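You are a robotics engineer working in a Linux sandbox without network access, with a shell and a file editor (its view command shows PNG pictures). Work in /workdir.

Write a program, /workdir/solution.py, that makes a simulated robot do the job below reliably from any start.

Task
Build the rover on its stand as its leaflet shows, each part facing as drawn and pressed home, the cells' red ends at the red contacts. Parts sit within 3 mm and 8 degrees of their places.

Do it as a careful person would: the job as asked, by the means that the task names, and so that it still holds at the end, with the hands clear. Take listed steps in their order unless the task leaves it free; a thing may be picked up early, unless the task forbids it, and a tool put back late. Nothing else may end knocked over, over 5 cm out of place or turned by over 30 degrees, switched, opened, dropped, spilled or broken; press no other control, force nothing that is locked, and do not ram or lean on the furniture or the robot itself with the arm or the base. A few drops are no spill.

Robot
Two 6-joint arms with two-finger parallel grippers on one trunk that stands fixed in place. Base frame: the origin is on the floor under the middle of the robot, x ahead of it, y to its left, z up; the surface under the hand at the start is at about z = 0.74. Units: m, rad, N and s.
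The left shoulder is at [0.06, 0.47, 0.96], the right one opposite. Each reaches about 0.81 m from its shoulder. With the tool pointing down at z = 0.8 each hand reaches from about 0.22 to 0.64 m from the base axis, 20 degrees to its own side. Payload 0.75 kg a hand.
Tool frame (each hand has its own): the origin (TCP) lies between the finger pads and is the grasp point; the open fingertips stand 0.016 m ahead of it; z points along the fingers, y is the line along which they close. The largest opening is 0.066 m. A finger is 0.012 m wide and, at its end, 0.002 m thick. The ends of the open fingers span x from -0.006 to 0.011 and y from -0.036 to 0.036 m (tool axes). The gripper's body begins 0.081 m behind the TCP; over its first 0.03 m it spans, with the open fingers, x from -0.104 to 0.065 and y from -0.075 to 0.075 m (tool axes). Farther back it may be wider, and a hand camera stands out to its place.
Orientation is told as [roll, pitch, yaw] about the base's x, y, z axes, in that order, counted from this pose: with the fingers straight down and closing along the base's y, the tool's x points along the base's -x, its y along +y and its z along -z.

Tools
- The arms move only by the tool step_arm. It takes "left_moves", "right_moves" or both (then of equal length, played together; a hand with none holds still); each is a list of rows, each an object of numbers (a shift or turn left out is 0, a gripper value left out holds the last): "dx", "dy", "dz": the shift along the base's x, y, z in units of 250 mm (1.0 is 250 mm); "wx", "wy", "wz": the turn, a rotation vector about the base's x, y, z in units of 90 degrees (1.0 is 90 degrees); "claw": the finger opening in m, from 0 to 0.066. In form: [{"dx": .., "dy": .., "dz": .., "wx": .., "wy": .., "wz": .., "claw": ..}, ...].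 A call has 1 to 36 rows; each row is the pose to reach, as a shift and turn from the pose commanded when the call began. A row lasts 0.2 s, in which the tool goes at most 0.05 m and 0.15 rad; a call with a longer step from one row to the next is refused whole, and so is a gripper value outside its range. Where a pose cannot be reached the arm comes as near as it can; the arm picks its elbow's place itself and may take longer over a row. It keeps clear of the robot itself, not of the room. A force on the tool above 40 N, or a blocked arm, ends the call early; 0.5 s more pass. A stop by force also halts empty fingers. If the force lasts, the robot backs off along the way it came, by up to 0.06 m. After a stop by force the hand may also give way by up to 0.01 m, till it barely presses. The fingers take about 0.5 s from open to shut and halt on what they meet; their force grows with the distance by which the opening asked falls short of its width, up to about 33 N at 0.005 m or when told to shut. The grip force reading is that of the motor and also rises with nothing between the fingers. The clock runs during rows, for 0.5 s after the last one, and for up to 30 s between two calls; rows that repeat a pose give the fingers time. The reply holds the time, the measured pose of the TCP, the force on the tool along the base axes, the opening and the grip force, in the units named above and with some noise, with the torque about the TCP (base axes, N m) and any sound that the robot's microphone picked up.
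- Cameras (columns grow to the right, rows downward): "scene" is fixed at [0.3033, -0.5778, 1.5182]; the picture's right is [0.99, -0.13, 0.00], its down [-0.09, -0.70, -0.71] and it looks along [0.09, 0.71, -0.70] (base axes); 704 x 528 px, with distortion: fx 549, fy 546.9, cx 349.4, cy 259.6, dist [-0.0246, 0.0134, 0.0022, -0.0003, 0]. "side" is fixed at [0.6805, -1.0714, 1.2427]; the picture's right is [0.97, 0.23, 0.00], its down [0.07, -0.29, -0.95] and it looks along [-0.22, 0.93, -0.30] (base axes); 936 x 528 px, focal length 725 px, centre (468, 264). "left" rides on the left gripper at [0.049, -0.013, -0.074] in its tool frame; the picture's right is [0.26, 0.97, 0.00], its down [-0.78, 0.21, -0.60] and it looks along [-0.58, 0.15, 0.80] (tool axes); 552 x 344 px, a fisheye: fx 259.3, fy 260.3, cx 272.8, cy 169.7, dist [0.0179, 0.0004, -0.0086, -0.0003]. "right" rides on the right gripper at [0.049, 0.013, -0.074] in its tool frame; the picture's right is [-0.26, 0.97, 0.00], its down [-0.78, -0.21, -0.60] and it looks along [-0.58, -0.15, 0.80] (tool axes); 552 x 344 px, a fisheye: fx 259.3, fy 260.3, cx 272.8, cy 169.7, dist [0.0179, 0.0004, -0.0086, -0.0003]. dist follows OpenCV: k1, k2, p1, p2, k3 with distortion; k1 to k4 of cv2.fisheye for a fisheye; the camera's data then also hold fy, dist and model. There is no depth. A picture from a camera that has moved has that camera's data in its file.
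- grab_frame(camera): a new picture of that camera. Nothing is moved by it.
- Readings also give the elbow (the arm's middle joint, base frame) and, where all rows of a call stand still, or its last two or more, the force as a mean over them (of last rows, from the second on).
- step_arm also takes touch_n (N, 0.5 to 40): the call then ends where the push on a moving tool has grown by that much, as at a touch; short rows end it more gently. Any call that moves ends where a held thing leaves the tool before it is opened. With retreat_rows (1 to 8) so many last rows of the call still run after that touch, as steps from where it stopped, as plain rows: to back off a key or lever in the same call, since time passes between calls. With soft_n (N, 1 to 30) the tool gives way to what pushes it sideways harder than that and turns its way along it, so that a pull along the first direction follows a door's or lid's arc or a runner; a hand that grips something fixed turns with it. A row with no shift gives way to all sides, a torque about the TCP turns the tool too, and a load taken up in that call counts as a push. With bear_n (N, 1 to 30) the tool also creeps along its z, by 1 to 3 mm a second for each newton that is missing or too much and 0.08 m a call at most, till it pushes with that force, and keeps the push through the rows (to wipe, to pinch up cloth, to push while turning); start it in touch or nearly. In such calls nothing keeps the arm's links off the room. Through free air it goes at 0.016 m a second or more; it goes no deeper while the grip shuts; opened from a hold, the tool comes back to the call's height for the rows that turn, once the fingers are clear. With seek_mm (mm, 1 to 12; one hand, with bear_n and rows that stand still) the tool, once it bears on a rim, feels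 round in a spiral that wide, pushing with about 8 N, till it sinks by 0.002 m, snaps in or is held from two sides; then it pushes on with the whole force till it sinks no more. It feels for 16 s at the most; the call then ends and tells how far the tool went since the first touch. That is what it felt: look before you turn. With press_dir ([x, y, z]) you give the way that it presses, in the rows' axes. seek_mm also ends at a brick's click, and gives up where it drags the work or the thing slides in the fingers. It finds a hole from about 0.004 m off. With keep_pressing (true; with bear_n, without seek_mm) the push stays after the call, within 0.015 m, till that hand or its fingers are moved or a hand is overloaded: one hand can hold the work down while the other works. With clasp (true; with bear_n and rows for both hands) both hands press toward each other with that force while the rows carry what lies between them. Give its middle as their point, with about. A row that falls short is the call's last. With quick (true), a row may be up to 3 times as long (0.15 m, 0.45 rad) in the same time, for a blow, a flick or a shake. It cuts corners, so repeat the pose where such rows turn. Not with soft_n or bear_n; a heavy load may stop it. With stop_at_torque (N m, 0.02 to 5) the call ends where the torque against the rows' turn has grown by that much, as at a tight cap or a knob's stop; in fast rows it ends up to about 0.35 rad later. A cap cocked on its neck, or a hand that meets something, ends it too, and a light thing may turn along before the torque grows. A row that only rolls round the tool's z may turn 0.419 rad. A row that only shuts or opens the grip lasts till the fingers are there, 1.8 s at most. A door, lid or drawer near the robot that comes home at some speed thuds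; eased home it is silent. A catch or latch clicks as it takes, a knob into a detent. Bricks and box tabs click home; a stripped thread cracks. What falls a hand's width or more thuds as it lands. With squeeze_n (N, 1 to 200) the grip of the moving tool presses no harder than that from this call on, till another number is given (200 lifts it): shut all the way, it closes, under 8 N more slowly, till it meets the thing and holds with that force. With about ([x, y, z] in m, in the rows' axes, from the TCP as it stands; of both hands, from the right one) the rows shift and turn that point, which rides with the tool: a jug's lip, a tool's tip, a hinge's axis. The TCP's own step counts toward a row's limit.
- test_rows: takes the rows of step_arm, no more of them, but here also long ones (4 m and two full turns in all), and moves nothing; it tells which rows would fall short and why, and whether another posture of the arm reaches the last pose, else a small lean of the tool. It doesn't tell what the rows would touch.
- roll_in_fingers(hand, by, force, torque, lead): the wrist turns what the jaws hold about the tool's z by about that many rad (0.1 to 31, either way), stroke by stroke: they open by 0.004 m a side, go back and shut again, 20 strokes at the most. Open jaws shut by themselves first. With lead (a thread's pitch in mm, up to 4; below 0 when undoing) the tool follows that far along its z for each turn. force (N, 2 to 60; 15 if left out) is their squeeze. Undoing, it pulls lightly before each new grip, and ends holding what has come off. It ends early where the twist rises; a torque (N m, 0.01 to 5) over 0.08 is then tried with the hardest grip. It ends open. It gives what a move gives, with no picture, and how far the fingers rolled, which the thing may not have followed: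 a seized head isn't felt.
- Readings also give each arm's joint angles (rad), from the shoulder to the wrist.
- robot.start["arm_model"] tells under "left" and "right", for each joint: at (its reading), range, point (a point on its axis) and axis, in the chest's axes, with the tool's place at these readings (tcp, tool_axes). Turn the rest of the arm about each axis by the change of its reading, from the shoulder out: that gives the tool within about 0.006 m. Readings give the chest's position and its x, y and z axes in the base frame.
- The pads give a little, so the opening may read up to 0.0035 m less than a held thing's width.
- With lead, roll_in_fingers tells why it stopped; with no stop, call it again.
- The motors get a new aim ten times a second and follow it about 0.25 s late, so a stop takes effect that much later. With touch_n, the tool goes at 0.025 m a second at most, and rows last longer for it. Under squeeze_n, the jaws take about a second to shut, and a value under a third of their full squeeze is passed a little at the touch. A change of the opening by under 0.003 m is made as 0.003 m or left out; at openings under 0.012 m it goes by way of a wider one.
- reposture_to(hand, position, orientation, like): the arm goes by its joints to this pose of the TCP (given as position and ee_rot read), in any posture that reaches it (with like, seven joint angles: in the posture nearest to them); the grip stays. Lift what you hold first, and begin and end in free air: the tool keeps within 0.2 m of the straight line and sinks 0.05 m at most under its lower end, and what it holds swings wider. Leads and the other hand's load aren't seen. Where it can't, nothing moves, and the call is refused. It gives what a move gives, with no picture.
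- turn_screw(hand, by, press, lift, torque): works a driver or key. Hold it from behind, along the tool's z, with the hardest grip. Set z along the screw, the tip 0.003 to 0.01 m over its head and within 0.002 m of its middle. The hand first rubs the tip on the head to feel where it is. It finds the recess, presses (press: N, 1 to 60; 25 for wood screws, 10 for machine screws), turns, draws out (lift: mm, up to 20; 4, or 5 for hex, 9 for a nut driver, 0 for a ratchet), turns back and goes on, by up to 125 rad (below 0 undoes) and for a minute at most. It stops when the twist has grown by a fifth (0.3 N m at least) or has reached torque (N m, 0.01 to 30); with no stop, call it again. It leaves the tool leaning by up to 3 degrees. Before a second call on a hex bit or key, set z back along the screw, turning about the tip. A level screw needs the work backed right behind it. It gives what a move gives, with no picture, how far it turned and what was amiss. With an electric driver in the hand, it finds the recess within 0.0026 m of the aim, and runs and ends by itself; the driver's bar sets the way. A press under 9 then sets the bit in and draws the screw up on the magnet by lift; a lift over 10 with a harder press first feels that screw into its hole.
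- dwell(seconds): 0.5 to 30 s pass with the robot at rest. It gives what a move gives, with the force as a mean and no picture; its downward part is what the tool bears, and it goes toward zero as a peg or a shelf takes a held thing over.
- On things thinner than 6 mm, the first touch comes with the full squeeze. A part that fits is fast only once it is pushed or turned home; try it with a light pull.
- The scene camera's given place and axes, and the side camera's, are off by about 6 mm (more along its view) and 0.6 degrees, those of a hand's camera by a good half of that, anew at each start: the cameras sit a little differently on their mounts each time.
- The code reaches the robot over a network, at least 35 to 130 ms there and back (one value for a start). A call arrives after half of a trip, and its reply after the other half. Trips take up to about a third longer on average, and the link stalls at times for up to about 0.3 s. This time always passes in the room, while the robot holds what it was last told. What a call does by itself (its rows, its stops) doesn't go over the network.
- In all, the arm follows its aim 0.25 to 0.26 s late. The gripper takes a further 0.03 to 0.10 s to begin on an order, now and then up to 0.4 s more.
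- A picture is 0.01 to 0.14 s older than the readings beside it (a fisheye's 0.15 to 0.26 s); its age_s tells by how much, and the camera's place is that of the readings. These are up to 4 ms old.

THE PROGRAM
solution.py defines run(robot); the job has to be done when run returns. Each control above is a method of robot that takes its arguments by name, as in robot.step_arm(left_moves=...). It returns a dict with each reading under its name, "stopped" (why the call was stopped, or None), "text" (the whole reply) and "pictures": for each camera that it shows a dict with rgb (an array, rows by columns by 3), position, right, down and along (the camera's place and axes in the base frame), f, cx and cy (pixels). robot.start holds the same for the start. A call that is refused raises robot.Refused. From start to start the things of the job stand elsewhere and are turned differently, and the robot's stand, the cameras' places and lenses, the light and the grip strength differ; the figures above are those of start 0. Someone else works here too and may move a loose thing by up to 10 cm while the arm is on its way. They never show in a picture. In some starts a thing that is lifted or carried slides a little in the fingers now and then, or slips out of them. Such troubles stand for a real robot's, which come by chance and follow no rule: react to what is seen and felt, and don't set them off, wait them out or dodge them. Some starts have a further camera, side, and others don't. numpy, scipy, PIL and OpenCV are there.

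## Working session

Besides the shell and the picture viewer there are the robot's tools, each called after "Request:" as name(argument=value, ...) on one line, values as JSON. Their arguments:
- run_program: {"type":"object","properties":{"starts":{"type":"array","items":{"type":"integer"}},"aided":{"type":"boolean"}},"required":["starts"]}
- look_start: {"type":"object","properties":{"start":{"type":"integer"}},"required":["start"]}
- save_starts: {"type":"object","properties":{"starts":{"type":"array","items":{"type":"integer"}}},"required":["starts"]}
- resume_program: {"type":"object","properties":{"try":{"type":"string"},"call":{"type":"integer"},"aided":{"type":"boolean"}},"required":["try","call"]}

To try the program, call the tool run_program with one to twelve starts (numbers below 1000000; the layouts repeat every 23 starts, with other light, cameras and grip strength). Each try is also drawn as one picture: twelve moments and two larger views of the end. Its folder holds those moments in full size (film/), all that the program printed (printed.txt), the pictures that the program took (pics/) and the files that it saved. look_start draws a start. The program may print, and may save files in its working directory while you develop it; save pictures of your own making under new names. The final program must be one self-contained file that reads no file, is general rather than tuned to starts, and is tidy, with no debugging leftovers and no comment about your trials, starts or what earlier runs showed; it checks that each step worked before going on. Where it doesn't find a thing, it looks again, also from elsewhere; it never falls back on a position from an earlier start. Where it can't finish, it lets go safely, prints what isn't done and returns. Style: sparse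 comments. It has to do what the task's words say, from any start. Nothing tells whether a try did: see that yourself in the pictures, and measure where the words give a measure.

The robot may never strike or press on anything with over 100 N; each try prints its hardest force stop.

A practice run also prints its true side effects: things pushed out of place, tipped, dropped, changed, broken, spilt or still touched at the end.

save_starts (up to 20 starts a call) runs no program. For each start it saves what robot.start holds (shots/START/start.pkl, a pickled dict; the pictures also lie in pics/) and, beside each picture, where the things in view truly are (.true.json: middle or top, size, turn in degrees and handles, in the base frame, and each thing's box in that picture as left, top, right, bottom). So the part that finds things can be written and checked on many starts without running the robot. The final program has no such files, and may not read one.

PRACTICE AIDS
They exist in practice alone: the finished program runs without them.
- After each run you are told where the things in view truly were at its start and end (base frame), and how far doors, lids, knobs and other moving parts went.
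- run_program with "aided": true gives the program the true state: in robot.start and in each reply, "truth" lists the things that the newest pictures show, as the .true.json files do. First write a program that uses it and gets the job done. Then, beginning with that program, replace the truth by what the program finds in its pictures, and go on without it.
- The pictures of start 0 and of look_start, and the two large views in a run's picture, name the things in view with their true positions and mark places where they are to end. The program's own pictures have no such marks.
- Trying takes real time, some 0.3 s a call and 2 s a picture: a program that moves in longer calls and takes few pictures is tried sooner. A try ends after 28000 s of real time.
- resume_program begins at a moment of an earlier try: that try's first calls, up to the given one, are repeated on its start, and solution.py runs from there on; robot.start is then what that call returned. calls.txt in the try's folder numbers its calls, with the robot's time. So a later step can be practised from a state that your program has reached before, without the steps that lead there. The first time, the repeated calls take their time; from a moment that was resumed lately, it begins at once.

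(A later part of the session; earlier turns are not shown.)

```bash
cd /workdir; cat src/f_bench.py; cat src/b_kin.py
```

```text
# ---------------------------------------------------------------- the bench

CHASSIS, FIXTURES, BENCH = Shape(chassis()), Shape(fixtures(), 2), Shape(bench(), 20)
LEAFLET, LEAFLET_FOOT, LEAFLET_LEAN = Shape(leaflet(), 5), Shape(leaflet_foot(), 10), pose(R=rot(30.5 * DEG * EY))
NEXT_STATION, PALM = Shape(next_station(), 100), Shape(palm(), 100)
STATION = [(CHASSIS, pose()), (FIXTURES, pose()), (BENCH, pose())]
looks_of = functools.cache(Looks)


@functools.cache
def finger_shape(gap, colour="blind"):
    return Shape(fingers(gap, colour), 1 if colour == "black" else 10)


def supporter(shape, clues, edge_share=1.0):
    """A function that scores poses of a shape by the mean support of several pictures."""
    def score(Ts, spread):
        total = 0
        for clue in clues:
            faces, edges = clue.scores(looks_of(shape), Ts, spread)
            total = total + faces + edge_share * edges
        return total / len(clues)
    return score


def find_station(picture):
    """How well the chassis shows, the station's pose in the base frame, and the picture posed in the station's."""
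    picture = picture.posed(shifted(picture.T, (-450, 0, -740)), [(BENCH, pose())])
    score = supporter(CHASSIS, [Clues(picture, np.zeros(3), 600)])
    Ts = np.array([pose((x, y, 0), rot(EZ * yaw * DEG)) for x in range(-120, 121, 15)
                   for y in range(-300, 301, 15) for yaw in (-15, 0, 15)])
    Ts = Ts[np.argsort(-score(Ts, 16))[:6]]
    Ts, scores = anneal(score, Ts, CHASSIS.middle, np.outer([12, 8, 5, 3, 2], (1, 1, 0.3)), np.outer([6, 4, 2, 1, 1], EZ))
    T = fit_edges(CHASSIS, Ts[0], [(picture, [])], belief(10, (0.6, 0.6, 3)), (4, 3, 2), gap=2)[0]
    eye, seen = picture.T[:3, 3], apply(T, 57 * EZ)
    seen = eye + (seen - eye) * (eye[2] - 57) / (eye[2] - seen[2])
    return scores[0], pose(seen + (450, 0, 683), rot(EZ * rotvec(T)[2])), picture.posed(inv(T) @ picture.T, STATION)


class Bench:
    """The two arms and what is known of the things around them."""

    def __init__(self, robot, parts):
        self.link = Link(robot)
        self.arms = [Arm(self.link, name) for name in ("left", "right")]
        self.parts, self.scene_camera, self.margin, self.leeway = parts, None, 45, 0.0
        self.easel = [(LEAFLET, pose((170, y, 0)) @ LEAFLET_LEAN) for y in (-200, 200)]
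        self.rover, self.jolted, self.walls = pose(), False, [(NEXT_STATION, pose())]

    def other(self, arm):
        return self.arms[1 - self.arms.index(arm)]

    def remoteness(self, spots):
        return np.min([length((spots - arm.chain.shoulder)[..., :2]) for arm in self.arms], 0)

    def bodies(self, *but):
        return [(CHASSIS, self.rover)] + STATION[1:] + self.easel + [
            (part.shape, part.T) for part in self.parts if part.T is not None and not part.holder and part not in but]

    def obstacles(self, *but):
        return self.bodies(*but) + self.walls

    def hands(self, *but):
        """The hands and what they hold, as bodies."""
        found = []
        for arm in self.arms:
            tool = arm.tool
            if arm not in but:
                found += [(finger_shape(round(arm.gap) or -2), tool), (PALM, tool)]
            if arm.load and arm.load not in but:
                found.append((arm.load.shape, tool @ arm.load.grip))
        return found

    # ------------------------------------------------------------ moving

    def bulk(self, arm, q, gap=None):
        """Spheres that fill an arm's hand, forearm and load at many joint readings."""
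        Ts = arm.chain.forward(q + arm.calibration.offsets)
        error = between(arm.chain.forward(q[0] + arm.calibration.offsets), arm.calibration.predict(q[0])[0])
        Ts[:, :3, 3] += error[:3]
        groups = [hand_at(Ts, arm.gap if gap is None else gap, arm.side), arm.limb(q)]
        if arm.load:
            points = apply(arm.load.grip, arm.load.skin)
            groups.append((points @ Ts[:, :3, :3].transpose(0, 2, 1) + Ts[:, None, :3, 3], np.ones(len(points))))
        return np.concatenate([c for c, _ in groups], 1), np.concatenate([r for _, r in groups])

    def room(self, arm, q, gap=None):
        """Clearance from the bench, the things on it and the other arm."""
        centres, radii = self.bulk(arm, q, gap)
        other = self.other(arm)
        theirs, sizes = self.bulk(other, other.q[None])
        return np.min([clearance(self.obstacles(), centres, radii, self.margin + 5), arm.pedestal_room(q) - 8,
                       sphere_gap(centres, radii, theirs[0], sizes)], 0)

    def route(self, arm, goal, gap=None):
        """Joint waypoints that keep clear of everything, or None."""
        begin = arm.q
        ends = [self.room(arm, q[None], gap)[0] for q in (begin, goal)]
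        lifts = [np.array([0, -a, b, 0, 0, 0]) for a, b in ((0, 0), (0.12, 0.04), (0.25, 0.15), (0.45, 0.4))]
        routes = [[begin, begin + a, goal + b, goal] for a in lifts for b in lifts]
        routes.sort(key=lambda r: np.abs(np.diff(r, axis=0)).sum())
        for _ in range(120):
            a, b = (lifts[RANDOM.integers(4)] + RANDOM.normal(size=6) * (0.1, 0.05, 0.15, 0.1, 0.15, 0) for _ in "ab")
            middle = (begin + goal) / 2
            middle[:3] += RANDOM.random() * (arm.home[:3] - middle[:3]) + lifts[RANDOM.integers(4)][:3]
            routes.append([begin, begin + a * RANDOM.random(), middle, goal + b * RANDOM.random(), goal])
        best, fallback = -self.margin, None
        for route in routes:
            q = np.vstack([np.linspace(a, b, int((np.abs(b - a) * (40, 40, 30, 15, 15, 8)).max()) + 2) for a, b in zip(route, route[1:])])
            inner = np.array(route[1:-1])
            if (inner[:, 4] < min(0.2, begin[4])).any() or (inner[:, 2] < min(0.5, begin[2])).any() or (
                    np.abs(inner - JOINT_RANGE.mean(1)) > np.ptp(JOINT_RANGE, axis=1) / 2).any():
                continue
            tips = arm.chain.forward(q + arm.calibration.offsets)[:, :3, 3]
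            way = np.r_[0, np.cumsum(length(np.diff(tips, axis=0)))]
            room = self.room(arm, q, gap)
            short = (room - np.minimum(self.margin, np.minimum(ends[0] + 0.2 * way, ends[1] + 0.2 * (way[-1] - way)) - 2)).min()
            if arm.load:
                overhang = np.maximum(-175 - tips[:, 0], tips[:, 1] - 390)
                short = min(short, -0.03 * (overhang.max() - max(overhang[0], overhang[-1], 0) - 5))
            if short >= 0:
                return route[1:]
            if short > best and room.min() >= min(6, min(ends) - 1):
                best, fallback = short, route[1:]
        return fallback

    def travel(self, arm, goal, claw=None, pace=1.0):
        route = self.route(arm, goal, claw)
        if route is None:
            raise Trouble("no free way for the arm")
        if not arm.follow(route, pace, claw):
            raise Trouble("the arm was stopped on its way")

    @staticmethod
    def parked(arm):
        return np.abs(arm.q - arm.home)[:3].max() < 0.15

    def park(self, arm):
        if not self.parked(arm):
            self.travel(arm, np.r_[arm.home[:3], 0, arm.home[4], np.clip(arm.q[5], -1.5, 1.5)])

    # ------------------------------------------------------------ seeing

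    def viewpoints(self, arm, marks, distance, elevation=60, unlike=(), but=(), avoid=None):
        """Joint readings from which the hand's camera has some spots in view, with their costs, best first."""
        marks, directions = np.atleast_2d(marks).astype(float), sphere_points(260)
        target, directions = marks.mean(0), directions[directions[:, 2] > 0.25]
        bodies = self.bodies(*but) + self.hands(arm, *but)
        hidden = np.mean([cast(bodies, mark, directions)[0] < distance for mark in marks], 0)
        cost = 2 * np.abs(np.arcsin(directions[:, 2]) - elevation * DEG) + 6 * hidden
        for eye in unlike:
            cost += 4 * (directions @ unit(eye - target)) ** 6
        sight = swing((-0.36, -0.1 * arm.side, 1), EZ)
        R = np.array([swing(EZ, -d) for d in directions])[:, None] @ about(2, np.arange(16) * np.pi / 8) @ sight
        found = []
        for stretch in (1, 1.25, 1.6):
            Ts = poses((target + directions * distance * stretch)[:, None] - R @ arm.mount[:3, 3], R)
            q, strain = arm.strain(Ts)
            total = cost[:, None] + strain + 5 * (stretch - 1) + 0.5 * np.abs(q - arm.q).max(-1)
            found.append(np.c_[total.ravel(), q.reshape(-1, 6)])
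        found = np.vstack(found)
        found = found[np.argsort(found[:, 0])[:np.isfinite(found[:, 0]).sum()]]
        for k in range(0, len(found), 200):
            some = found[k:k + 200]
            if avoid:
                some = some[sphere_gap(*self.bulk(arm, some[:, 1:], 66), *avoid) > 45]
            if len(some) > 3:
                some = some[self.room(arm, some[:, 1:], None if arm.load else 66) > 0.7 * self.margin]
            if len(some) > 3:
                return some[:, 1:], some[:, 0]
        return [], [np.inf]

    def go_to_view(self, arm, marks, distance, **wishes):
        for q in self.viewpoints(arm, marks, distance, **wishes)[0][:12:3]:
            route = self.route(arm, q, None if arm.load else 66)
            if route and arm.follow(route, claw=None if arm.load else 66):
                return
        raise Trouble("no place to look from")

    def posed(self, arm, picture, q, *but):
        if arm.grey is not None:
            picture.grey = arm.grey
        tool = arm.calibration.predict(q)[0]
        picture.hands = self.hands(arm, *but) + [(finger_shape(round(arm.gap) or -2), tool)]
        picture = picture.posed(tool @ arm.mount, self.bodies(*but) + picture.hands)
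        arm.grey = picture.grey
        return picture

    def look(self, arm, *but):
        """A picture from a hand; where it shows the chassis, it also teaches the arm where it is."""
        picture, q = self.link.picture(arm.name), arm.q
        picture.sighted = self.sight_chassis(arm, self.posed(arm, picture, q), q)
        return self.posed(arm, picture, q, *but)

    def sight_chassis(self, arm, picture, q):
        tool, covariance = arm.calibration.predict(q)
        if np.linalg.norm(picture.T[:3, 3] - CHASSIS.middle) > 450:
            return False
        M = lever(self.rover[:3, 3] - tool[:3, 3])
        covariance = M @ covariance @ M.T
        doubt, T = np.sqrt(np.trace(covariance[:3, :3])), self.rover
        others = [body for body in picture.bodies if body[0] is not CHASSIS]
        slide = np.diag([25.0 * self.jolted, 0, 0, 0, 0, 0])
        if doubt > 6 or self.jolted:
            score = supporter(CHASSIS, [Clues(picture.posed(picture.T, [(BENCH, pose())] + picture.hands), CHASSIS.middle, 200)])
        if doubt > 6:
            Ts = np.array([nudged(T, step) for step in RANDOM.multivariate_normal(np.zeros(6), 1.5 * covariance, 600)])
            Ts = Ts[np.argsort(-score(Ts, 16))[:6]]
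            T = anneal(score, Ts, CHASSIS.middle, (10, 8, 6, 4, 3, 2, 2, 1), (4, 3, 3, 2, 2, 1.5, 1, 1), 40)[0][0]
        starts = [T]
        if self.jolted:
            Ts = np.array([shifted(T, x * EX) for x in range(-24, 25, 2)])
            starts.append(Ts[score(Ts, 3).argmax()])
        widths = (8, 5, 3, 2) if doubt > 2.5 or self.jolted else (4, 2)
        fits = [fit_edges(CHASSIS, T, [(picture, others)], np.linalg.inv(2 * covariance + 4 * slide), widths, self.rover, 4) for T in starts]
        T, info, (outline,) = max(fits, key=lambda fit: fit[2][0].weights.sum())
        dbg_sight(arm, self, T, outline, doubt)
        if outline.weights.sum() < 60 or outline.weights.mean() < 0.25:
            return False
        if self.jolted:
            noise = np.linalg.inv(info / 4 + belief(50, 20))
            self.slid(slide[0] @ np.linalg.solve(covariance + noise + slide, between(self.rover, T)))
        arm.calibration.add(q, self.rover @ inv(T) @ tool, M.T @ (info / 4) @ M)
        return True

    def slid(self, distance):
        """Notes that the chassis has slid along its stand."""
        dbg("slid %.1f" % distance)
        self.jolted = False
        if abs(distance) > 0.6:
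            self.rover = shifted(self.rover, distance * EX)
            for part in self.parts:
                if part.seat:
                    part.T = shifted(part.T, distance * EX)

    def overview(self):
        picture = self.link.picture("scene")
        picture.hands = self.hands()
        return picture.posed(self.scene_camera, self.bodies() + picture.hands)

    # ------------------------------------------------------------ getting ready

    def set_up(self):
        """Finds the station and the easel and calibrates both arms; gives the pictures taken."""
        found = []
        for turn in (0, 0.6, -0.6):
            for arm in self.arms:
                arm.follow([arm.home + (turn, 0, 0, 0, 0, 0)], claw=66)
            found.append(find_station(self.link.picture("scene")))
            dbg("station", turn, found[-1][0], found[-1][1][:3, 3])
            if found[-1][0] > 0.45:
                break
        score, origin, scene = max(found, key=lambda station: station[0])
        if score < 0.1:
            raise Trouble("the chassis isn't in sight")
        self.scene_camera = scene.T
        self.walls.append((Shape([box("blind", (PEDESTAL[0] - 300, 0), (300, 620), (600, PEDESTAL[1]))], 100), inv(origin)))
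        for arm in self.arms:
            arm.set_origin(origin)
        pictures = [scene]
        for arm in self.arms:
            pictures += self.calibrate(arm)
            self.park(arm)
        self.find_easel(pictures)
        self.margin = 20
        return pictures

    def calibrate(self, arm):
        shots = []
        for x, distance, elevation in ((0, 250, 60), (-40, 220, 45), (30, 220, 60), (-30, 210, 75)):
            self.go_to_view(arm, (x, 0, 95), distance - 35, elevation=elevation, unlike=[p.T[:3, 3] for p, _ in shots])
            shots.append((self.posed(arm, self.link.picture(arm.name), arm.q), arm.q))
        self.fit_mount(arm, [picture for picture, _ in shots])
        waiting = shots
        for _ in range(2):
            waiting = [(picture, q) for picture, q in waiting if not self.sight_chassis(arm, self.posed(arm, picture, q), q)]
        if len(waiting) > 2:
            raise Trouble(f"the {arm.name} hand can't make out the chassis")
        return [self.posed(arm, picture, q) for picture, q in shots]

    @staticmethod
    def fit_mount(arm, pictures):
        """Finds how the camera sits on the hand from the outline of the fingers."""
        views = [(picture.posed(arm.mount, []), []) for picture in pictures]
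        T = fit_edges(finger_shape(66, "black"), pose(), views, belief(3, 0.3), (30, 16, 8, 4, 2), gap=4, rim=True)[0]
        arm.mount = inv(T) @ arm.mount

    def find_easel(self, pictures):
        known = STATION + [(Shape(back_wall(), 500), pose())]
        score = supporter(LEAFLET, [Clues(picture.posed(picture.T, known), np.array([300.0, 0, 130]), 700) for picture in pictures], 2.0)
        Ts = np.array([[pose((x, y, 0), rot(EZ * yaw * DEG)) @ LEAFLET_LEAN for x in range(150, 351, 20) for yaw in range(-18, 19, 6)]
                       for y in range(-250, 251, 25)])
        Ts = np.array([row[score(row, 30).argmax()] for row in Ts])
        for sizes, count in (((20, 14, 10), 10), ((8, 6, 5, 4, 3), 3)):
            Ts = Ts[np.argsort(-score(Ts, sizes[0]))[:count]]
            Ts = anneal(score, Ts, np.zeros(3), np.outer(sizes, (1, 1, 0)), np.outer(sizes, EZ) / 4)[0]
        self.easel = [(LEAFLET, Ts[0]), (LEAFLET_FOOT, Ts[0] @ inv(LEAFLET_LEAN))]
# ---------------------------------------------------------------- kinematics

UPPER_ARM, FOREARM, HAND_LENGTH = np.array([59.6, 0, 300.0]), 300.0, 199.7
JOINT_RANGE = np.array([(-3.05, 3.05), (-1.81, 1.22), (0.04, 3.1), (-3.05, 3.05), (-1.83, 2.2), (-3.05, 3.05)])
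TOOL_DOWN = np.diag([-1.0, 1, -1])


def about(axis, angle):
    """Rotation matrices about a coordinate axis, for any array of angles."""
    i, j = (axis + 1) % 3, (axis + 2) % 3
    R = np.zeros(np.shape(angle) + (3, 3))
    R[..., axis, axis] = 1
    R[..., i, i] = R[..., j, j] = np.cos(angle)
    R[..., j, i] = np.sin(angle)
    R[..., i, j] = -R[..., j, i]
    return R


def poses(p, R):
    T = np.zeros(np.broadcast_shapes(np.shape(p)[:-1], np.shape(R)[:-2]) + (4, 4))
    T[..., :3, :3], T[..., :3, 3], T[..., 3, 3] = R, p, 1
    return T


class Chain:
    """One arm's six joints; side is -1 for the left arm and 1 for the right one."""

    def __init__(self, side, shoulder, heading=0.0):
        self.side, self.shoulder, self.heading = side, np.array(shoulder, float), heading

    def links(self, q):
        """Frames of the upper arm, forearm, wrist and tool; elbow and wrist points."""
        q = np.moveaxis(np.asarray(q, float), -1, 0)
        upper = about(2, self.side * q[0] + self.heading) @ about(1, q[1])
        fore = upper @ about(1, q[2])
        wrist = fore @ about(2, self.side * q[3]) @ about(1, q[4])
        elbow = self.shoulder + upper @ UPPER_ARM
        return upper, fore, wrist, wrist @ about(2, self.side * q[5]), elbow, elbow + fore[..., 2] * FOREARM

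    def forward(self, q):
        *_, R, _, wrist = self.links(q)
        return poses(wrist + R[..., 2] * HAND_LENGTH, R)

    def solve(self, T):
        """Joint angles with the elbow up, and the distance from shoulder to wrist."""
        R = T[..., :3, :3]
        w = T[..., :3, 3] - R[..., 2] * HAND_LENGTH - self.shoulder
        reach, upper = np.linalg.norm(w, axis=-1), np.linalg.norm(UPPER_ARM)
        crank = np.arctan2(UPPER_ARM[0], UPPER_ARM[2])
        bend = np.arccos(np.clip((reach ** 2 - upper ** 2 - FOREARM ** 2) / (2 * upper * FOREARM), -1, 1))
        waist = np.arctan2(w[..., 1], w[..., 0])
        lift = (np.arctan2(np.hypot(w[..., 0], w[..., 1]), w[..., 2]) - crank
                - np.arctan2(FOREARM * np.sin(bend), upper + FOREARM * np.cos(bend)))
        M = np.swapaxes(about(2, waist) @ about(1, lift + bend + crank), -1, -2) @ R
        q = [self.side * (waist - self.heading), lift, bend + crank, self.side * np.arctan2(M[..., 1, 2], M[..., 0, 2]),
             np.arccos(np.clip(M[..., 2, 2], -1, 1)), self.side * np.arctan2(M[..., 2, 1], -M[..., 2, 0])]
        return np.stack(q, -1), reach

    def jacobian(self, q):
        """How the tool is nudged by each joint."""
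        upper, fore, wrist, R, elbow, centre = self.links(q)
        axes = np.array([self.side * EZ, upper[:, 1], upper[:, 1], self.side * fore[:, 2], wrist[:, 1], self.side * R[:, 2]])
        levers = centre + R[:, 2] * HAND_LENGTH - np.array([self.shoulder, self.shoulder, elbow, centre, centre, centre])
        return np.c_[np.cross(axes, levers), axes].T


def nominal_mount(side):
    along, right = unit([-0.5768, -0.1527 * side, 0.8025]), unit([-0.256 * side, 0.9667, 0])
    down = unit(np.cross(along, right))
    return pose([48.7, 12.9 * side, -73.7], np.c_[np.cross(down, along), down, along])
```

```bash
cd /workdir; cat src/g_parts.py; cat src/h_search.py
```

```text
# ---------------------------------------------------------------- parts

class Kind:
    """A kind of part: its shape, telling colours, the side it lies safely on, where to pinch it and its symmetry."""

    def __init__(self, solids, keys, underside, pinches, turns=1, axis=EZ, flips=False, edge=(0, 0, 0)):
        self.shape, self.keys, self.axis, self.round = Shape(solids, 0.7), keys, axis, turns > 4
        self.pinches, self.edge = pinches, edge
        shape = self.shape
        self.symmetries = np.array([pose(shape.middle, rot(axis * 2 * np.pi * k / turns) @ flip) @ pose(-shape.middle)
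                                    for flip in [np.eye(3), rot(EZ * np.pi)][:1 + flips] for k in range(turns)])
        self.tip = self.symmetries[:, :3, 3].mean(0)
        self.skin = shape.points[np.argsort(shape.lot)[:70]]
        self.corners = shape.vertices[ConvexHull(shape.vertices).vertices]
        mass = shape.halves.prod(1)
        self.centre = mass @ shape.centres / mass.sum()
        planes = hull(self.corners)[0]
        heights = -(planes[:, :3] @ self.centre + planes[:, 3])
        self.downs = np.array([n for n, h in zip(planes[:, :3], heights) if (planes[:, :3] @ n * h - heights).max() < 1e-3])
        self.rests = []
        for down in self.downs:
            if all((self.symmetries[:, :3, :3] @ down @ R[2]).min() > -0.98 for R in self.rests):
                self.rests.append(swing(down, -EZ))
        self.lying = self.laid(swing(self.downs[np.argmax(self.downs @ underside)], -EZ), np.zeros(3))

    def grasps(self):
        return Grasps(self)

    def edgewise(self, Gs):
        """Whether grasps hold the part by a thin edge, which a hard squeeze could shoot out of the fingers."""
        return np.abs(Gs[..., :3, 1] @ self.edge) > 0.9

    def lowest(self, Ts):
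        return (Ts[..., 2, :3] @ self.corners.T).min(-1) + Ts[..., 2, 3]

    def laid(self, R, spot, floor=0.0):
        """Poses with the given rotations, their middle over a spot and their lowest point on a floor."""
        Ts = poses(spot - R @ self.shape.middle, R)
        Ts[..., 2, 3] += floor - self.lowest(Ts)
        return Ts

    def unrest(self, Ts):
        """How far poses are from lying flat on the mat, from 0 to 1."""
        tilt = np.arccos(np.clip((-Ts[:, 2, :3] @ self.downs.T).max(1), -1, 1))
        return 1 - np.exp(-(tilt / (10 * DEG)) ** 2 - (self.lowest(Ts) / 5) ** 2)

    def gap(self, A, B):
        """Shift of the middle and turn from pose A to pose B, symmetry aside."""
        traces = np.einsum("ij,kij->k", A[:3, :3].T @ B[:3, :3], self.symmetries[:, :3, :3])
        turn = np.arccos(np.clip((traces.max() - 1) / 2, -1, 1))
        if self.round:
            cosine = (A[:3, :3] @ self.axis) @ (B[:3, :3] @ self.axis)
            turn = np.arccos(min(1, abs(cosine) if len(self.symmetries) > 24 else max(cosine, -1)))
        return np.linalg.norm(apply(A, self.shape.middle) - apply(B, self.shape.middle)), turn

    def distinct(self, Ts, count, shift, turn):
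        kept = []
        for T in Ts:
            if len(kept) < count and all((np.array(self.gap(K, T)) > (shift, turn * DEG)).any() for K in kept):
                kept.append(T)
        return np.array(kept)

    def scorer(self, pictures, spot, reach):
        clues = [Clues(picture, spot, self.shape.radius + reach) for picture in pictures]
        support = supporter(self.shape, clues, 1.0 if self.keys else 2.0)
        return lambda Ts, spread: (support(Ts, spread) - 0.12 * self.unrest(Ts)
                                   - 0.05 * np.maximum(-self.lowest(Ts) - 2 - spread / 2, 0))

    def guesses(self, score, spot, doubt, known=()):
        """Likely poses of a loose part whose middle is about doubt mm from a spot; the best comes first."""
        R = (about(2, np.arange(36) * 10 * DEG)[:, None] @ np.array(self.rests)).reshape(-1, 3, 3)
        R = np.concatenate([np.resize(R, (1300, 3, 3)), Rotation.random(900, random_state=RANDOM).as_matrix()])
        Ts = self.laid(R, spot + RANDOM.normal(size=(len(R), 3)) * doubt * 0.6)
        lift = np.maximum(spot[2] - Ts[:, 2, :3] @ self.shape.middle - Ts[:, 2, 3], 0)
        Ts[:, 2, 3] += lift * (RANDOM.random(len(Ts)) < 0.4)
        size = max(2.5, self.shape.radius / 6)
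        Ts = self.distinct(Ts[np.argsort(-score(Ts, max(size, doubt / 2)))[:200]], 14, 2.5 * size, 28)
        Ts = np.concatenate([Ts, np.reshape(known, (-1, 4, 4))])
        turn = min(14, 400 / self.shape.radius)
        Ts = anneal(score, Ts, self.shape.middle, size * np.array([1, 0.8, 0.6, 0.5]), turn * np.array([1, 0.8, 0.6, 0.5]))[0]
        return anneal(score, self.distinct(Ts, 6, size, 15), self.shape.middle, size * np.array([0.5, 0.4, 0.3, 0.2, 0.15]),
                      turn * np.array([0.5, 0.4, 0.3, 0.2, 0.15]), 36)


PAD = np.array([1.8, 0, 11.0])


class Grasps:
    """Tool poses in a part's frame that pinch it, with their widths and costs."""

    def __init__(self, kind):
        Ts, widths, costs, family = map(np.concatenate, zip(*itertools.starmap(self.pinching, kind.pinches)))
        centres, radii = hand_at(Ts, widths + 6)
        free = clearance([(kind.shape, pose())], centres, radii, 3) > 0
        self.Ts, self.widths, self.costs = Ts[free], widths[free], costs[free]
        self.family = np.unique(family[free], axis=0, return_inverse=True)[1].ravel()
        self.laying = lying_cost(kind, self.Ts, self.widths)

    @staticmethod
    def pinching(axis, centre, half, cost):
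        """Grasps across a block: from all round, at several spots and depths."""
        closing, half = np.eye(3)["xyz".index(axis)], np.array(half, float)
        u, v = np.eye(3)[closing == 0]
        spots = [np.linspace(-1, 1, n) * (h - 3) if n > 1 else [0] for h in (half @ u, half @ v) for n in [min(int(h / 5.5) * 2 + 1, 5)]]
        angle, flip, a, b, back = np.array(list(itertools.product(range(0, 360, 15), (-1, 1), *spots, (0, 1.2, 2.4, 3.6)))).T
        y, z = np.outer(flip, closing), np.outer(np.cos(angle * DEG), u) + np.outer(np.sin(angle * DEG), v)
        R = np.stack([np.cross(y, z), y, z], -1)
        pads = np.outer(a, u) + np.outer(b, v) - back[:, None] * z
        patch = np.array([(i, 0, k) for i in range(-4, 5, 2) for k in range(-4, 5, 2)]) @ R.transpose(0, 2, 1) + pads[:, None]
        overlap = np.clip((half - np.abs(patch)) / 2 + 0.5, 0, 1)[..., closing == 0].prod(2).mean(1)
        overlap /= overlap.max()
        family = np.c_[angle // 30, flip, (pads + centre + back[:, None] * z) // 14, np.abs(y)]
        found = poses(pads + centre - R @ PAD, R), np.full(len(R), 2 * half @ closing), cost + 0.12 * back + 1.5 * (1 - overlap), family
        return [x[overlap > 0.4] for x in found]

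    def best(self, costs, count):
        """Indices of the cheapest grasps that differ from each other."""
        order = np.argsort(costs)[:np.isfinite(costs).sum()]
        return order[np.sort(np.unique(self.family[order], return_index=True)[1])][:count]


def tightness(room):
    return np.where(room > 0.2, 1.5 * np.exp(-np.abs(room)), np.inf)


def lying_cost(kind, Ts, widths):
    """What it costs to set a part down on the mat, or take it from there, with each grasp."""
    centres, radii = hand_at(Ts, widths + 6)
    up = (kind.lying @ kind.symmetries)[:, 2]
    up = np.unique(up.round(3), axis=0)
    return np.min([tightness((centres @ row[:3] + row[3] - radii).min(1)) + 2 * (1 + Ts[:, :3, 2] @ row[:3]) for row in up], 0)


# A pinch is a closing axis, the middle and half sizes of the block between the fingers, and a cost.
KINDS = {
    "cell": Kind(cell(), ("lime",), -EZ, [("x", (0, 0, 9), (9, 11, 4), 0)], 24, EY),
    "wheel": Kind(wheel(), ("yellow",), EY, [("x", (0, 0, 0), (27.7, 8, 4), 0), ("y", (0, 0, 21), (5.4, 10, 5), 0.5)], 24, EY, True),
    "computer": Kind(computer(), ("green",), -EZ, [
        ("y", (35.5, 0, 9.1), (8.4, 15.2, 7.5), 0.3), ("x", (35.5, 0, 9.1), (8.4, 10, 7.5), 0.6),
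        ("y", (-27, 0, 5.6), (4.6, 14.7, 4), 0.5), ("x", (-27, 0, 5.6), (4.6, 10, 4), 0.5),
        ("y", (6, 0, 3.9), (5, 12.2, 2.3), 1), ("x", (6, 0, 3.9), (12.2, 5, 2.3), 1),
        ("z", (0, 22, 0.8), (25, 5, 0.8), 2.5), ("z", (0, -22, 0.8), (25, 5, 0.8), 2.5)]),
    "bumper": Kind(bumper(), ("red",), EX, [("x", (0, 0, 14), (6, 40, 6), 0), ("z", (0, 33, 14), (6, 13, 6), 0.3),
                                            ("z", (0, -33, 14), (6, 13, 6), 0.3)], 2),
    "motor board": Kind(motor_board(), ("red", "blue"), -EX, [
        ("y", (0, 0, 8.3), (12, 20, 0.8), 0.5), ("y", (-7, 0, 13.5), (4.3, 19.3, 5.2), 0.3),
        ("x", (-7, 0, 14), (4.3, 5, 4.7), 0.5), ("x", (0, 0, 8.3), (12, 14, 0.8), 0.7),
        ("z", (7, 0, 8.7), (4, 5, 1.2), 2), ("y", (0, 0, 3.7), (2.2, 12.5, 3.7), 0.7)]),
    "range sensor": Kind(range_sensor(), ("teal",), -EX, [
        ("y", (0, 0, 21.5), (1.2, 22.5, 10.5), 0), ("x", (-6.2, 13, 21.8), (7.4, 5.4, 5.4), 0.3),
        ("x", (-6.2, -13, 21.8), (7.4, 5.4, 5.4), 0.3), ("y", (0, 0, 5.4), (1.2, 5, 5.4), 1)]),
    "fuse": Kind(fuse(), ("pink",), EX, [("y", (0, 0, 15), (2.5, 9.5, 5), 0), ("y", (0, 0, 10), (2.5, 9.5, 3), 0.3),
                                         ("x", (0, 0, 13.5), (2.5, 5, 6.5), 0.8), ("z", (0, 0, 10), (2.5, 5, 10), 1.5)], 2, edge=EZ),
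    "heat sink": Kind(heat_sink(), ("copper",), -EZ, [("y", (0, 0, 8), (10, 10, 8), 0), ("z", (0, 0, 8), (10, 10, 8), 1)], 4),
    "lamp": Kind(lamp(), ("orange",), -EZ, [("y", (0, 0, 14), (4, 7, 6), 0), ("y", (0, 0, 4), (3, 3.5, 4), 1.5)], 24),
    "scanner": Kind(scanner(), ("white",), -EZ, [("y", (0, 0, 23), (4, 21, 11), 0), ("y", (0, 0, 6), (4, 6, 5.4), 1.5)], 24),
    "mast": Kind(mast(), (), -EX, [("y", (0, 0, 43), (5.4, 6.6, 28), 0), ("x", (0, 0, 43), (8, 5.4, 28), 0),
                                   ("y", (-2, 0, 88), (10.9, 17, 13), 0.1), ("x", (-2, 0, 98), (11, 10, 4), 0.8)]),
}


class Part:
    """T is where it lies, None while that isn't known; grip is its pose in its holder's tool frame."""

    def __init__(self, name):
        self.name, self.kind = name, KINDS[name]
        self.shape, self.skin = self.kind.shape, self.kind.skin
        self.T = self.holder = self.grip = self.width = self.seat = None
        self.dismissed, self.likeness, self.pressed = [], 0.0, 0

    @property
    def middle(self):
        return apply(self.T, self.shape.middle)


class Seat:
    """A part's place on the chassis: how high above it the part meets the rim and is surely in, and where to press it."""

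    def __init__(self, name, at, depth, inside, tops, push=-EZ):
        self.name, self.T, self.depth, self.inside, self.tops, self.push = name, pose(at), depth, inside, tops, push


SEATS = [Seat("cell", (x, 0, 56.5), 16, 10, [(0, 0, 18)]) for x in (24.0, -9.8)]
SEATS += [Seat("fuse", (63.8, -28.8, 56.2), 7, 4.2, [(0, 0, 20)])]
SEATS += [Seat("lamp", (-58.55, y, 55.4), 8, 4.8, [(0, 0, 24)]) for y in (-30.75, 30.75)]
SEATS += [Seat("computer", (7.1, 0, 81.5), 6, 2.8, [(6, 0, 2.4), (-12, 0, 1.6)]),
          Seat("heat sink", (13.1, 0, 83.9), 4, 1.8, [(0, 0, 16)]),
          Seat("motor board", (-19.9, 0, 83.6), 7.5, 4.3, [(1, 0, 9.1), (-4.5, 5, 18.7), (-4.5, -5, 18.7)]),
          Seat("scanner", (86.6, 0, 65.5), 12, 8, [(-2, 0, 36)]),
          Seat("bumper", (-104.25, 0, 55.05), 8, 4.8, [(0, 0, 20)]),
          Seat("range sensor", (-81.4, 0, 58.4), 11, 7, [(0, 0, 32)]),
          Seat("mast", (-55.55, 0, 56.45), 12, 8, [(0, 0, 102)])]
SEATS += [Seat("wheel", (x, side * 56.7, 40.7), 12, 7, [(0, side * 9, 7)], -side * EY) for side in (-1, 1) for x in (59.0, -44.5)]
RACKED = {"cell": [pose((x, 159.8, 4)) for x in (-75.7, -115.7)], "wheel": [pose((92.2, 171 + 46 * k, 31.7)) for k in range(4)]}


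# ---------------------------------------------------------------- finding parts

LOOKOUTS = [(-90, 110), (-90, 300), (150, 320), (170, 120), (-90, -130), (-70, -340), (190, -340), (190, -130)]
MAT, TABLE = np.array([(-216, -452), (312, 433)]), np.array([(-216, -560), (400, 433)])
FAINTEST = 0.25


class Missing(Trouble):
    """A part isn't where it was thought to be."""

    def __init__(self, part, why):
        super().__init__(f"the {part.name} {why}")
        self.part = part


def visibility(picture, points):
    pixels = picture.project(points)
    return np.mean(picture.inside(pixels) & (sample(picture.backdrop[0], pixels) > np.linalg.norm(points - picture.T[:3, 3], axis=1) - 12))


class Chart:
    """Gathers the hints of several pictures on a grid between two corners of the bench."""

    def __init__(self, pictures, easel, corners):
        z, x, y = np.meshgrid((5, 15, 30, 66, 92), *(np.arange(low, high, 4.0) for low, high in zip(*corners)), indexing="ij")
        self.pictures, self.points, self.size, self.rays = pictures, np.c_[x.ravel(), y.ravel(), z.ravel()], z.shape, []
        index = np.flatnonzero((np.abs(self.points[:, :2]) < (125, 60)).all(1) | (self.points[:, 2] < 50))
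        index = index[clearance(easel, self.points[index, None] * (1, 1, 0), np.zeros(1), 5) > 4]
        self.weight = np.full(len(self.points), 0.4)
        for picture in pictures:
            pixels, reach = picture.project(self.points[index]), np.linalg.norm(self.points[index] - picture.T[:3, 3], axis=1)
            shown = picture.inside(pixels) & (sample(picture.backdrop[0], pixels) > reach - 15) & (picture.focal[0] / reach > 0.45)
            self.rays.append((index[shown], pixels[shown], np.minimum(picture.focal[0] / reach[shown], 1)))
            self.weight[index[shown]] += self.rays[-1][2]

    def spots(self, kind, taken, count):
        """Places where the pictures agree on a kind's colours, or on unexplained edges; best first."""
        value, points = np.zeros(len(self.points)), self.points
        for picture, (index, pixels, weight) in zip(self.pictures, self.rays):
            hint = picture.hint(kind.keys)
            for shape, T in taken:
                corners = picture.project(apply(T, shape.vertices))
                if picture.inside(corners).any() and np.ptp(corners, axis=0).max() < 400:
                    outline = cv2.convexHull(corners.round().astype(np.int32))
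                    cv2.polylines(cv2.fillConvexPoly(hint, outline, 0), [outline], True, 0, 7)
            value[index] += weight * np.sqrt(sample(hint, pixels))
        value = (value / self.weight) ** 2 * (1 - points[:, 2] / 400)
        value = np.ravel([cv2.GaussianBlur(layer, (0, 0), kind.shape.radius / 16 + 0.3) for layer in value.reshape(self.size)])
        found, top = [], value.max()
        while len(found) < count and value.max() > max(0.15 * top, 0.003):
            found.append(points[value.argmax()])
            value[np.linalg.norm(points[:, :2] - found[-1][:2], axis=1) < kind.shape.radius + 8] = 0
        return found


class Finder(Bench):
    """Finds the parts and keeps track of them."""

    def refreshed(self, picture, *but):
        return picture.posed(picture.T, self.bodies(*but) + picture.hands)

    def witnesses(self, pictures, spot, part):
        """The pictures that show a spot best, with all else that is known drawn in."""
        points = spot + sphere_points(30) * (1, 1, 0.2) * part.shape.radius
        worth = [visibility(p, points) ** 2 * p.focal[0] / np.linalg.norm(spot - p.T[:3, 3]) for p in pictures]
        return [self.refreshed(pictures[k], part) for k in np.argsort(worth)[:-5:-1] if worth[k] > 0.25 * max(worth)]

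    def identify(self, part, chart):
        """Searches a chart's pictures for a part; gives the support for the place found."""
        kind, pictures, best = part.kind, chart.pictures, 0.12
        taken = [(other.shape, other.T) for other in self.parts if other.T is not None and not other.holder] + part.dismissed
        for T in RACKED.get(part.name, ()):
            spot = apply(T, part.shape.middle)
            views = self.witnesses(pictures, spot, part)
            if views and all(apart(T, other)[0] > 15 for _, other in taken) and kind.scorer(views, spot, 10)(T[None], 3)[0] > FAINTEST:
                part.T = T
                return 1.0
        for spot in chart.spots(kind, taken, 6):
            views = self.witnesses(pictures, spot, part)
            if views:
                Ts, scores = kind.guesses(kind.scorer(views, spot, 35), spot, 4 + part.shape.radius / 4)
                if scores[0] > best:
                    part.T, best = Ts[0], scores[0]
                dbg("identify", part.name, spot, scores[:2], len(views))
            if best > 0.8:
                break
        return best

    def confirm(self, part, chart, support):
        """Takes a close look where a part was seen only faintly, and at the next likeliest places if it isn't there."""
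        for _ in range(3):
            if part.T is None or support > 0.55:
                return
            try:
                return self.examine(part)
            except Missing:
                part.T = None
                support = self.identify(part, chart)
        part.T = part.T if support > 0.55 else None

    def lost(self):
        return sorted((part for part in self.parts if part.T is None and not part.holder), key=lambda part: list(KINDS).index(part.name))

    def observer(self, spot, distance, **wishes):
        """Brings the hand that has the better view of a spot there."""
        costs = [self.viewpoints(arm, spot, distance, **wishes)[1][0] + 1.5 * self.parked(arm) + 100 * bool(arm.load) for arm in self.arms]
        arm = self.arms[np.argmin(costs)]
        self.park(self.other(arm))
        self.go_to_view(arm, spot, distance, **wishes)
        return arm

    def survey(self, near=None, pictures=()):
        """Looks for the parts whose place isn't known: round a spot first, then all over the bench."""
        rounds = [(LOOKOUTS, 75, MAT), (np.array(LOOKOUTS[::-1]) * 1.1 + (15, 0), 55, TABLE)]
        if near is not None:
            near = np.clip(near[:2], *MAT)
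            rounds.insert(0, (near + np.outer((-1, 1), (0, 40)), 65, np.clip(near + np.outer((-1, 1), (180, 180)), *TABLE)))
        margin, self.margin = self.margin, 45
        for spots, elevation, corners in rounds:
            pictures = list(pictures)
            for spot in spots:
                try:
                    arm = self.observer(np.r_[spot, 10], 290, elevation=elevation, unlike=[p.T[:3, 3] for p in pictures[-1:]])
                    pictures.append(self.look(arm))
                except Trouble:
                    continue
            for arm in self.arms:
                self.park(arm)
            chart = Chart(pictures + [self.overview()], self.easel, corners)
            for part, support in [(part, self.identify(part, chart)) for part in self.lost()]:
                self.confirm(part, chart, support)
            if not self.lost():
                break
        self.margin = margin

    def search(self, parts):
        """Looks everywhere for one of these parts, also where they were ruled out."""
        for part in parts:
            part.dismissed = []
        self.survey()
        if all(part.T is None for part in parts):
            raise Trouble(f"no {parts[0].name} is in sight")

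    def examine(self, part):
        """Looks at a loose part from close by and fixes its pose."""
        spot, views, scores = part.middle, [], [0]
        for elevation in (70, 45, 50):
            try:
                arm = self.observer(spot, 120 + part.shape.radius, elevation=elevation, unlike=[p.T[:3, 3] for p in views], but=[part])
            except Trouble:
                continue
            views.append(self.look(arm, part))
            if elevation < 70:
                Ts, scores = part.kind.guesses(part.kind.scorer(views, spot, 20), spot, 6, [part.T])
                rival = [s for T, s in zip(Ts, scores) if part.kind.gap(Ts[0], T)[1] > 25 * DEG]
                dbg("examine", part.name, scores[:3], rival[:1], part.kind.gap(part.T, Ts[0]))
                if scores[0] > 0.5 and max(rival, default=0) < 0.9 * scores[0]:
                    break
        if scores[0] < (0.4 if part.kind.keys else 0.28):
            part.dismissed = part.dismissed[-2:] + [(part.shape, part.T)]
            raise Missing(part, "isn't where it was seen")
        part.T = fit_edges(part.shape, Ts[0], [(p, p.bodies) for p in views], belief(4, 6), (6, 4, 2), gap=2, slack=0.8)[0]
        self.walls[0] = NEXT_STATION, pose(min(part.middle[1] + 450, 0) * EY)

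    def sunk(self, part):
        """How far a part seems to lie below or above what it stands on, where that is an error of sight."""
        feet = apply(part.T, part.kind.corners)
        feet = feet[feet[:, 2] < feet[:, 2].min() + 1]
        gaps = np.array([cast(self.bodies(part), foot + 4.5 * EZ, -EZ[None])[0][0] - 4.5 for foot in feet])
        gaps = gaps[gaps < 2.5]
        return np.median(gaps) if len(gaps) else min(feet[0, 2], 0)

    @staticmethod
    def match(part, T, pictures, shift, turn, R=np.eye(3)):
        """A part's pose in some pictures, near T by these errors along the axes R, and the support for it."""
        shape, middle = part.shape, apply(T, part.shape.middle)
        prior, M = belief(shift, turn, R), lever(middle - T[:3, 3])
        clues = [Clues(picture, middle, shape.radius + 3 * np.max(shift)) for picture in pictures]
        support = supporter(shape, clues, 1.0 if part.kind.keys else 2.0)

        def score(Ts, spread):
            steps = np.c_[Ts[:, :3, :3] @ shape.middle + Ts[:, :3, 3] - middle, Rotation.from_matrix(Ts[:, :3, :3] @ T[:3, :3].T).as_rotvec()]
            return support(Ts, spread) - 0.01 * ((steps @ prior) * steps).sum(1)

        scale = np.array([1, 0.7, 0.5, 0.3, 0.2])
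        Ts, scores = anneal(score, np.array([T] * 3), shape.middle, scale * np.max(shift), scale * np.max(turn), 50)
        found, _, outlines = fit_edges(shape, Ts[0], [(p, p.bodies) for p in pictures], M.T @ prior @ M, (5, 3, 2), T, 2, 0.3)
        dbg_match(part, T, found, pictures, outlines, scores[0])
        return found, scores[0]
```

```bash
cd /workdir; ls; ls tries 2>/dev/null | tail -12; cat tmp/s.sh; cat tmp/ed.py; cat build.py; cat tmp/dd.sh
```

```text
BA.py
V.py
body.py
build.py
dev.py
lib.py
models_dev.py
pics
runs
shots
solution.py
src
start0
t_data.py
t_dev.py
t_fuse.py
t_joint.py
t_press.py
tmp
vdev.py
#!/bin/bash
# condensed log: s.sh RUN [regex]
sed -E 's/np\.float64\(([0-9.]{1,4})[0-9e-]*\)/\1/g; s/ +/ /g' runs/$1/dbg.txt | grep -E "${2:-pick|!!|peck|unsnap|after|GAVE|~|pressed home|unheard|no hold|next .*(hand_over|set_down)}" | cut -c1-${3:-120}
def sub(f, a, b, n=1):
    p='/workdir/src/'+f; s=open(p).read()
    assert s.count(a)>=1, (f, a[:70])
    assert n==0 or s.count(a)==n, (f, s.count(a), a[:70])
    open(p,'w').write(s.replace(a,b))
def cut(f, start, end, new):
    """Replaces from the line holding start up to (not including) end."""
    p='/workdir/src/'+f; s=open(p).read(); i=s.index(start); j=len(s) if end is None else s.index(end,i+1)
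    open(p,'w').write(s[:i]+new+s[j:])
import sys,glob
def source(): return ''.join(open(f).read() for f in sorted(glob.glob('/workdir/src/*.py')))
if __name__=='__main__':
    s=source()
    for f in sys.argv[1:]: s+='\n\n'+open(f).read()
    open('/workdir/solution.py','w').write(s); compile(s,'solution.py','exec'); print(len(s.split('\n')),'lines')
#!/bin/bash
# dd.sh RUN PIC : dry run into tmp/d_RUN.txt
cd /workdir; OMP_NUM_THREADS=1 timeout 560 python -u tmp/dry.py $1 $2 2>&1 | grep -v "  eyes" | cut -c1-160 > tmp/d_$1.txt
```

```bash
cd /workdir; ls runs | tail -12; tmp/s.sh 018_start13 "mast|rake|stroke|GAVE" 170 | head -70
```

```text
017_start17
017_start2
017_start22
017_start7
018_start1
018_start12
018_start13
018_start17
018_start2
018_start22
018_start3
018_start9
 74 c40 p17 identify mast [200. 16. 5.] [0.8 0.7] 4
 96 c44 p19 examine mast [0.8 0.6 0.6] [0.64] (1.41, 0.06)
 96 c44 p19 rake mast [169.5 26.7 9.5] [(None, 25.0), ('bumper', 17.2)]
 132 c63 p23 next bumper right [('stroke', inf), ('hand_over', 17.3)]
 161 c81 p26 next bumper left [('stroke', 9.9), ('hand_over', 14.6), ('set_down', 21.1)]
 175 c92 p27 stroke bumper left [-18.1 67.6 0. ] height 0.1
 206 c103 p29 examine mast [0.6 0.4 0.4] [0.35] (39.3, 0.43)
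 206 c103 p29 rake mast [161.5 58.2 13.6] [(None, 25.0), ('bumper', 0.0)]
 206 c103 p29 next bumper left [('stroke', 6.4), ('set_down', 18.9)]
 233 c114 p30 stroke bumper left [-112.6 65. 0. ] height -0.7
 264 c125 p32 examine mast [0.1 0.1 0.1] [0.08] (23.1, 0.34)
 273 c128 p33 examine mast [ 0.1 0. -0. ] [6.61] (37.6, 3.12)
 273 c128 p33 !! the mast isn't where it was seen
 286 c134 p36 identify mast [ 0.9 -56.8 5. ] [0. 0.] 2
 286 c134 p36 identify mast [96.9 67.2 5. ] [0.4 0.4] 3
 286 c134 p36 identify mast [ 76.9 -56.8 5. ] [0.1 0. ] 3
 286 c134 p36 identify mast [-63.1 -56.8 5. ] [0.1 0.1] 1
 286 c134 p36 identify mast [108.9 -0.8 5. ] [0.6 0.5] 1
 286 c134 p36 identify mast [-123.1 -32.8 5. ] [-0. -0.] 2
1226 c769 p172 examine mast [0.2 0.1 0.1] [0.12] (5.49, 0.11)
1233 c772 p173 examine mast [0.1 0.1 0.1] [0.05] (7.96, 0.12)
1233 c772 p173 !! the mast isn't where it was seen
1249 c779 p176 identify mast [ 3.3 -48. 5. ] [0.1 0. ] 2
1249 c779 p176 identify mast [ 67.3 -52. 5. ] [0.1 0.1] 2
1249 c779 p176 identify mast [67.3 64. 5. ] [0.6 0.6] 1
1249 c779 p176 identify mast [ 3.3 56. 5. ] [0.2 0.2] 1
1249 c779 p176 identify mast [ 99.3 120. 5. ] [0.4 0.3] 2
1249 c779 p176 identify mast [-76.7 56. 30. ] [0.1 0.1] 2
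1259 c783 p178 examine mast [0.4 0.3 0.3] [0.34] (10.0, 1.46)
1267 c786 p179 examine mast [0.4 0.3 0.2] [0.26] (19.9, 2.98)
1267 c786 p179 lies mast 199.4 107.5 0
1267 c786 p179 pick mast left cost 7.8 (0, 0) 34.0 [-1. 0. 0.] [-2. 0. 93.] sunk -0.5 
1284 c795 p180 closed mast [0.1 1. ] gap 36.4 of 34.0 32.7
1285 c797 p181 grip mast 0.18 gap 36.4 [-0.1 3.1 3.6 -1.2 -3.4 4.1] 
1285 c797 p181 next mast left [('finish', inf), ('hand_over', 8.4)]
1299 c801 p182 grip mast 0.51 gap 36.1 [ 0.8 -1.7 2.5 -3. -3. -1.3] 
1309 c806 p183 !! the right hand can't make out the mast
1309 c807 p184 grip mast 0.47 gap 35.9 [-0.2 -1.2 -6.8 -3.4 7.2 -1.4] 
1309 c807 p184 next mast left [('finish', inf), ('hand_over', 8.3)]
1316 c810 p185 grip mast 0.25 gap 35.9 [ 2.3 0.1 4.2 -0.2 -4.9 0.2] 
1327 c819 p186 closed mast [-0.5 -0.1] gap 19.8 of 13.2 33.4
1331 c821 p186 !! the mast isn't between the fingers
1331 c822 p187 grip mast 0.19 gap 35.6 [-0.5 -2.5 13.8 -2.4 3.4 -1.9] 
1331 c822 p187 next mast left [('finish', inf), ('hand_over', 8.2)]
1349 c827 p188 grip mast 0.17 gap 35.6 [-2.8 0.7 3.2 1.2 -3.7 0.3] 
1363 c837 p189 closed mast [-2. 1.9] gap 0.0 of 13.2 26.2
1366 c839 p189 !! the mast isn't between the fingers
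1366 c840 p190 grip mast -0.08 gap 35.1 [-2.4 -2.2 -5.4 2.4 0.8 -3. ] 
1366 c840 p190 next mast left [('finish', inf), ('hand_over', 8.1)]
1387 c845 p191 grip mast 0.36 gap 35.1 [-1.1 0.2 -3.9 0.8 3.1 -0.1] 
1405 c858 p192 closed mast [ 0.1 -0.4] gap 0.0 of 13.2 25.6
1408 c860 p192 !! the mast isn't between the fingers
1408 c861 p193 grip mast 0.25 gap 35.1 [-1.3 1.8 -1.6 -0.6 -3.7 2.3] 
1408 c861 p193 next mast left [('finish', inf), ('hand_over', 8.2)]
1428 c866 p194 grip mast 0.38 gap 34.8 [ 1.3 -2.6 2.1 0.1 -3.8 -2.9] 
1442 c876 p195 closed mast [-1.2 -0. ] gap 0.0 of 13.2 25.2
1444 c878 p195 !! the mast isn't between the fingers
1444 c879 p196 grip mast 0.28 gap 34.8 [ -0.9 0.2 -15.5 1.8 13.2 0.7] 
1444 c879 p196 next mast left [('finish', inf), ('hand_over', 8.1)]
1462 c885 p197 grip mast 0.48 gap 34.8 [-0.8 -0.1 4.7 -1.3 -4. 0.1] 
1480 c897 p198 closed mast [-0.4 -0.5] gap 0.0 of 13.2 25.3
1483 c899 p198 !! the mast isn't between the fingers
1483 c900 p199 grip mast 0.43 gap 34.6 [ 0.2 1. -1.3 0.9 0.9 0.7] 
1483 c900 p199 next mast left [('finish', inf), ('hand_over', 8.2)]
1495 c904 p200 grip mast 0.26 gap 34.6 [ 0.4 -0.5 -4.2 -2.5 4.7 -0.7] 
1510 c915 p201 closed mast [-0.3 0.6] gap 0.0 of 13.2 25.7
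1513 c917 p201 !! the mast isn't between the fingers
1513 c918 p202 grip mast 0.26 gap 34.6 [ 4.8 5.9 15.7 0.8 -22.7 6.4] 
1513 c918 p202 next mast left [('finish', inf), ('hand_over', 9.4)]
1530 c923 p203 grip mast 0.28 gap 34.6 [-0. -1.9 -2.7 0.8 4. -2. ] 
```

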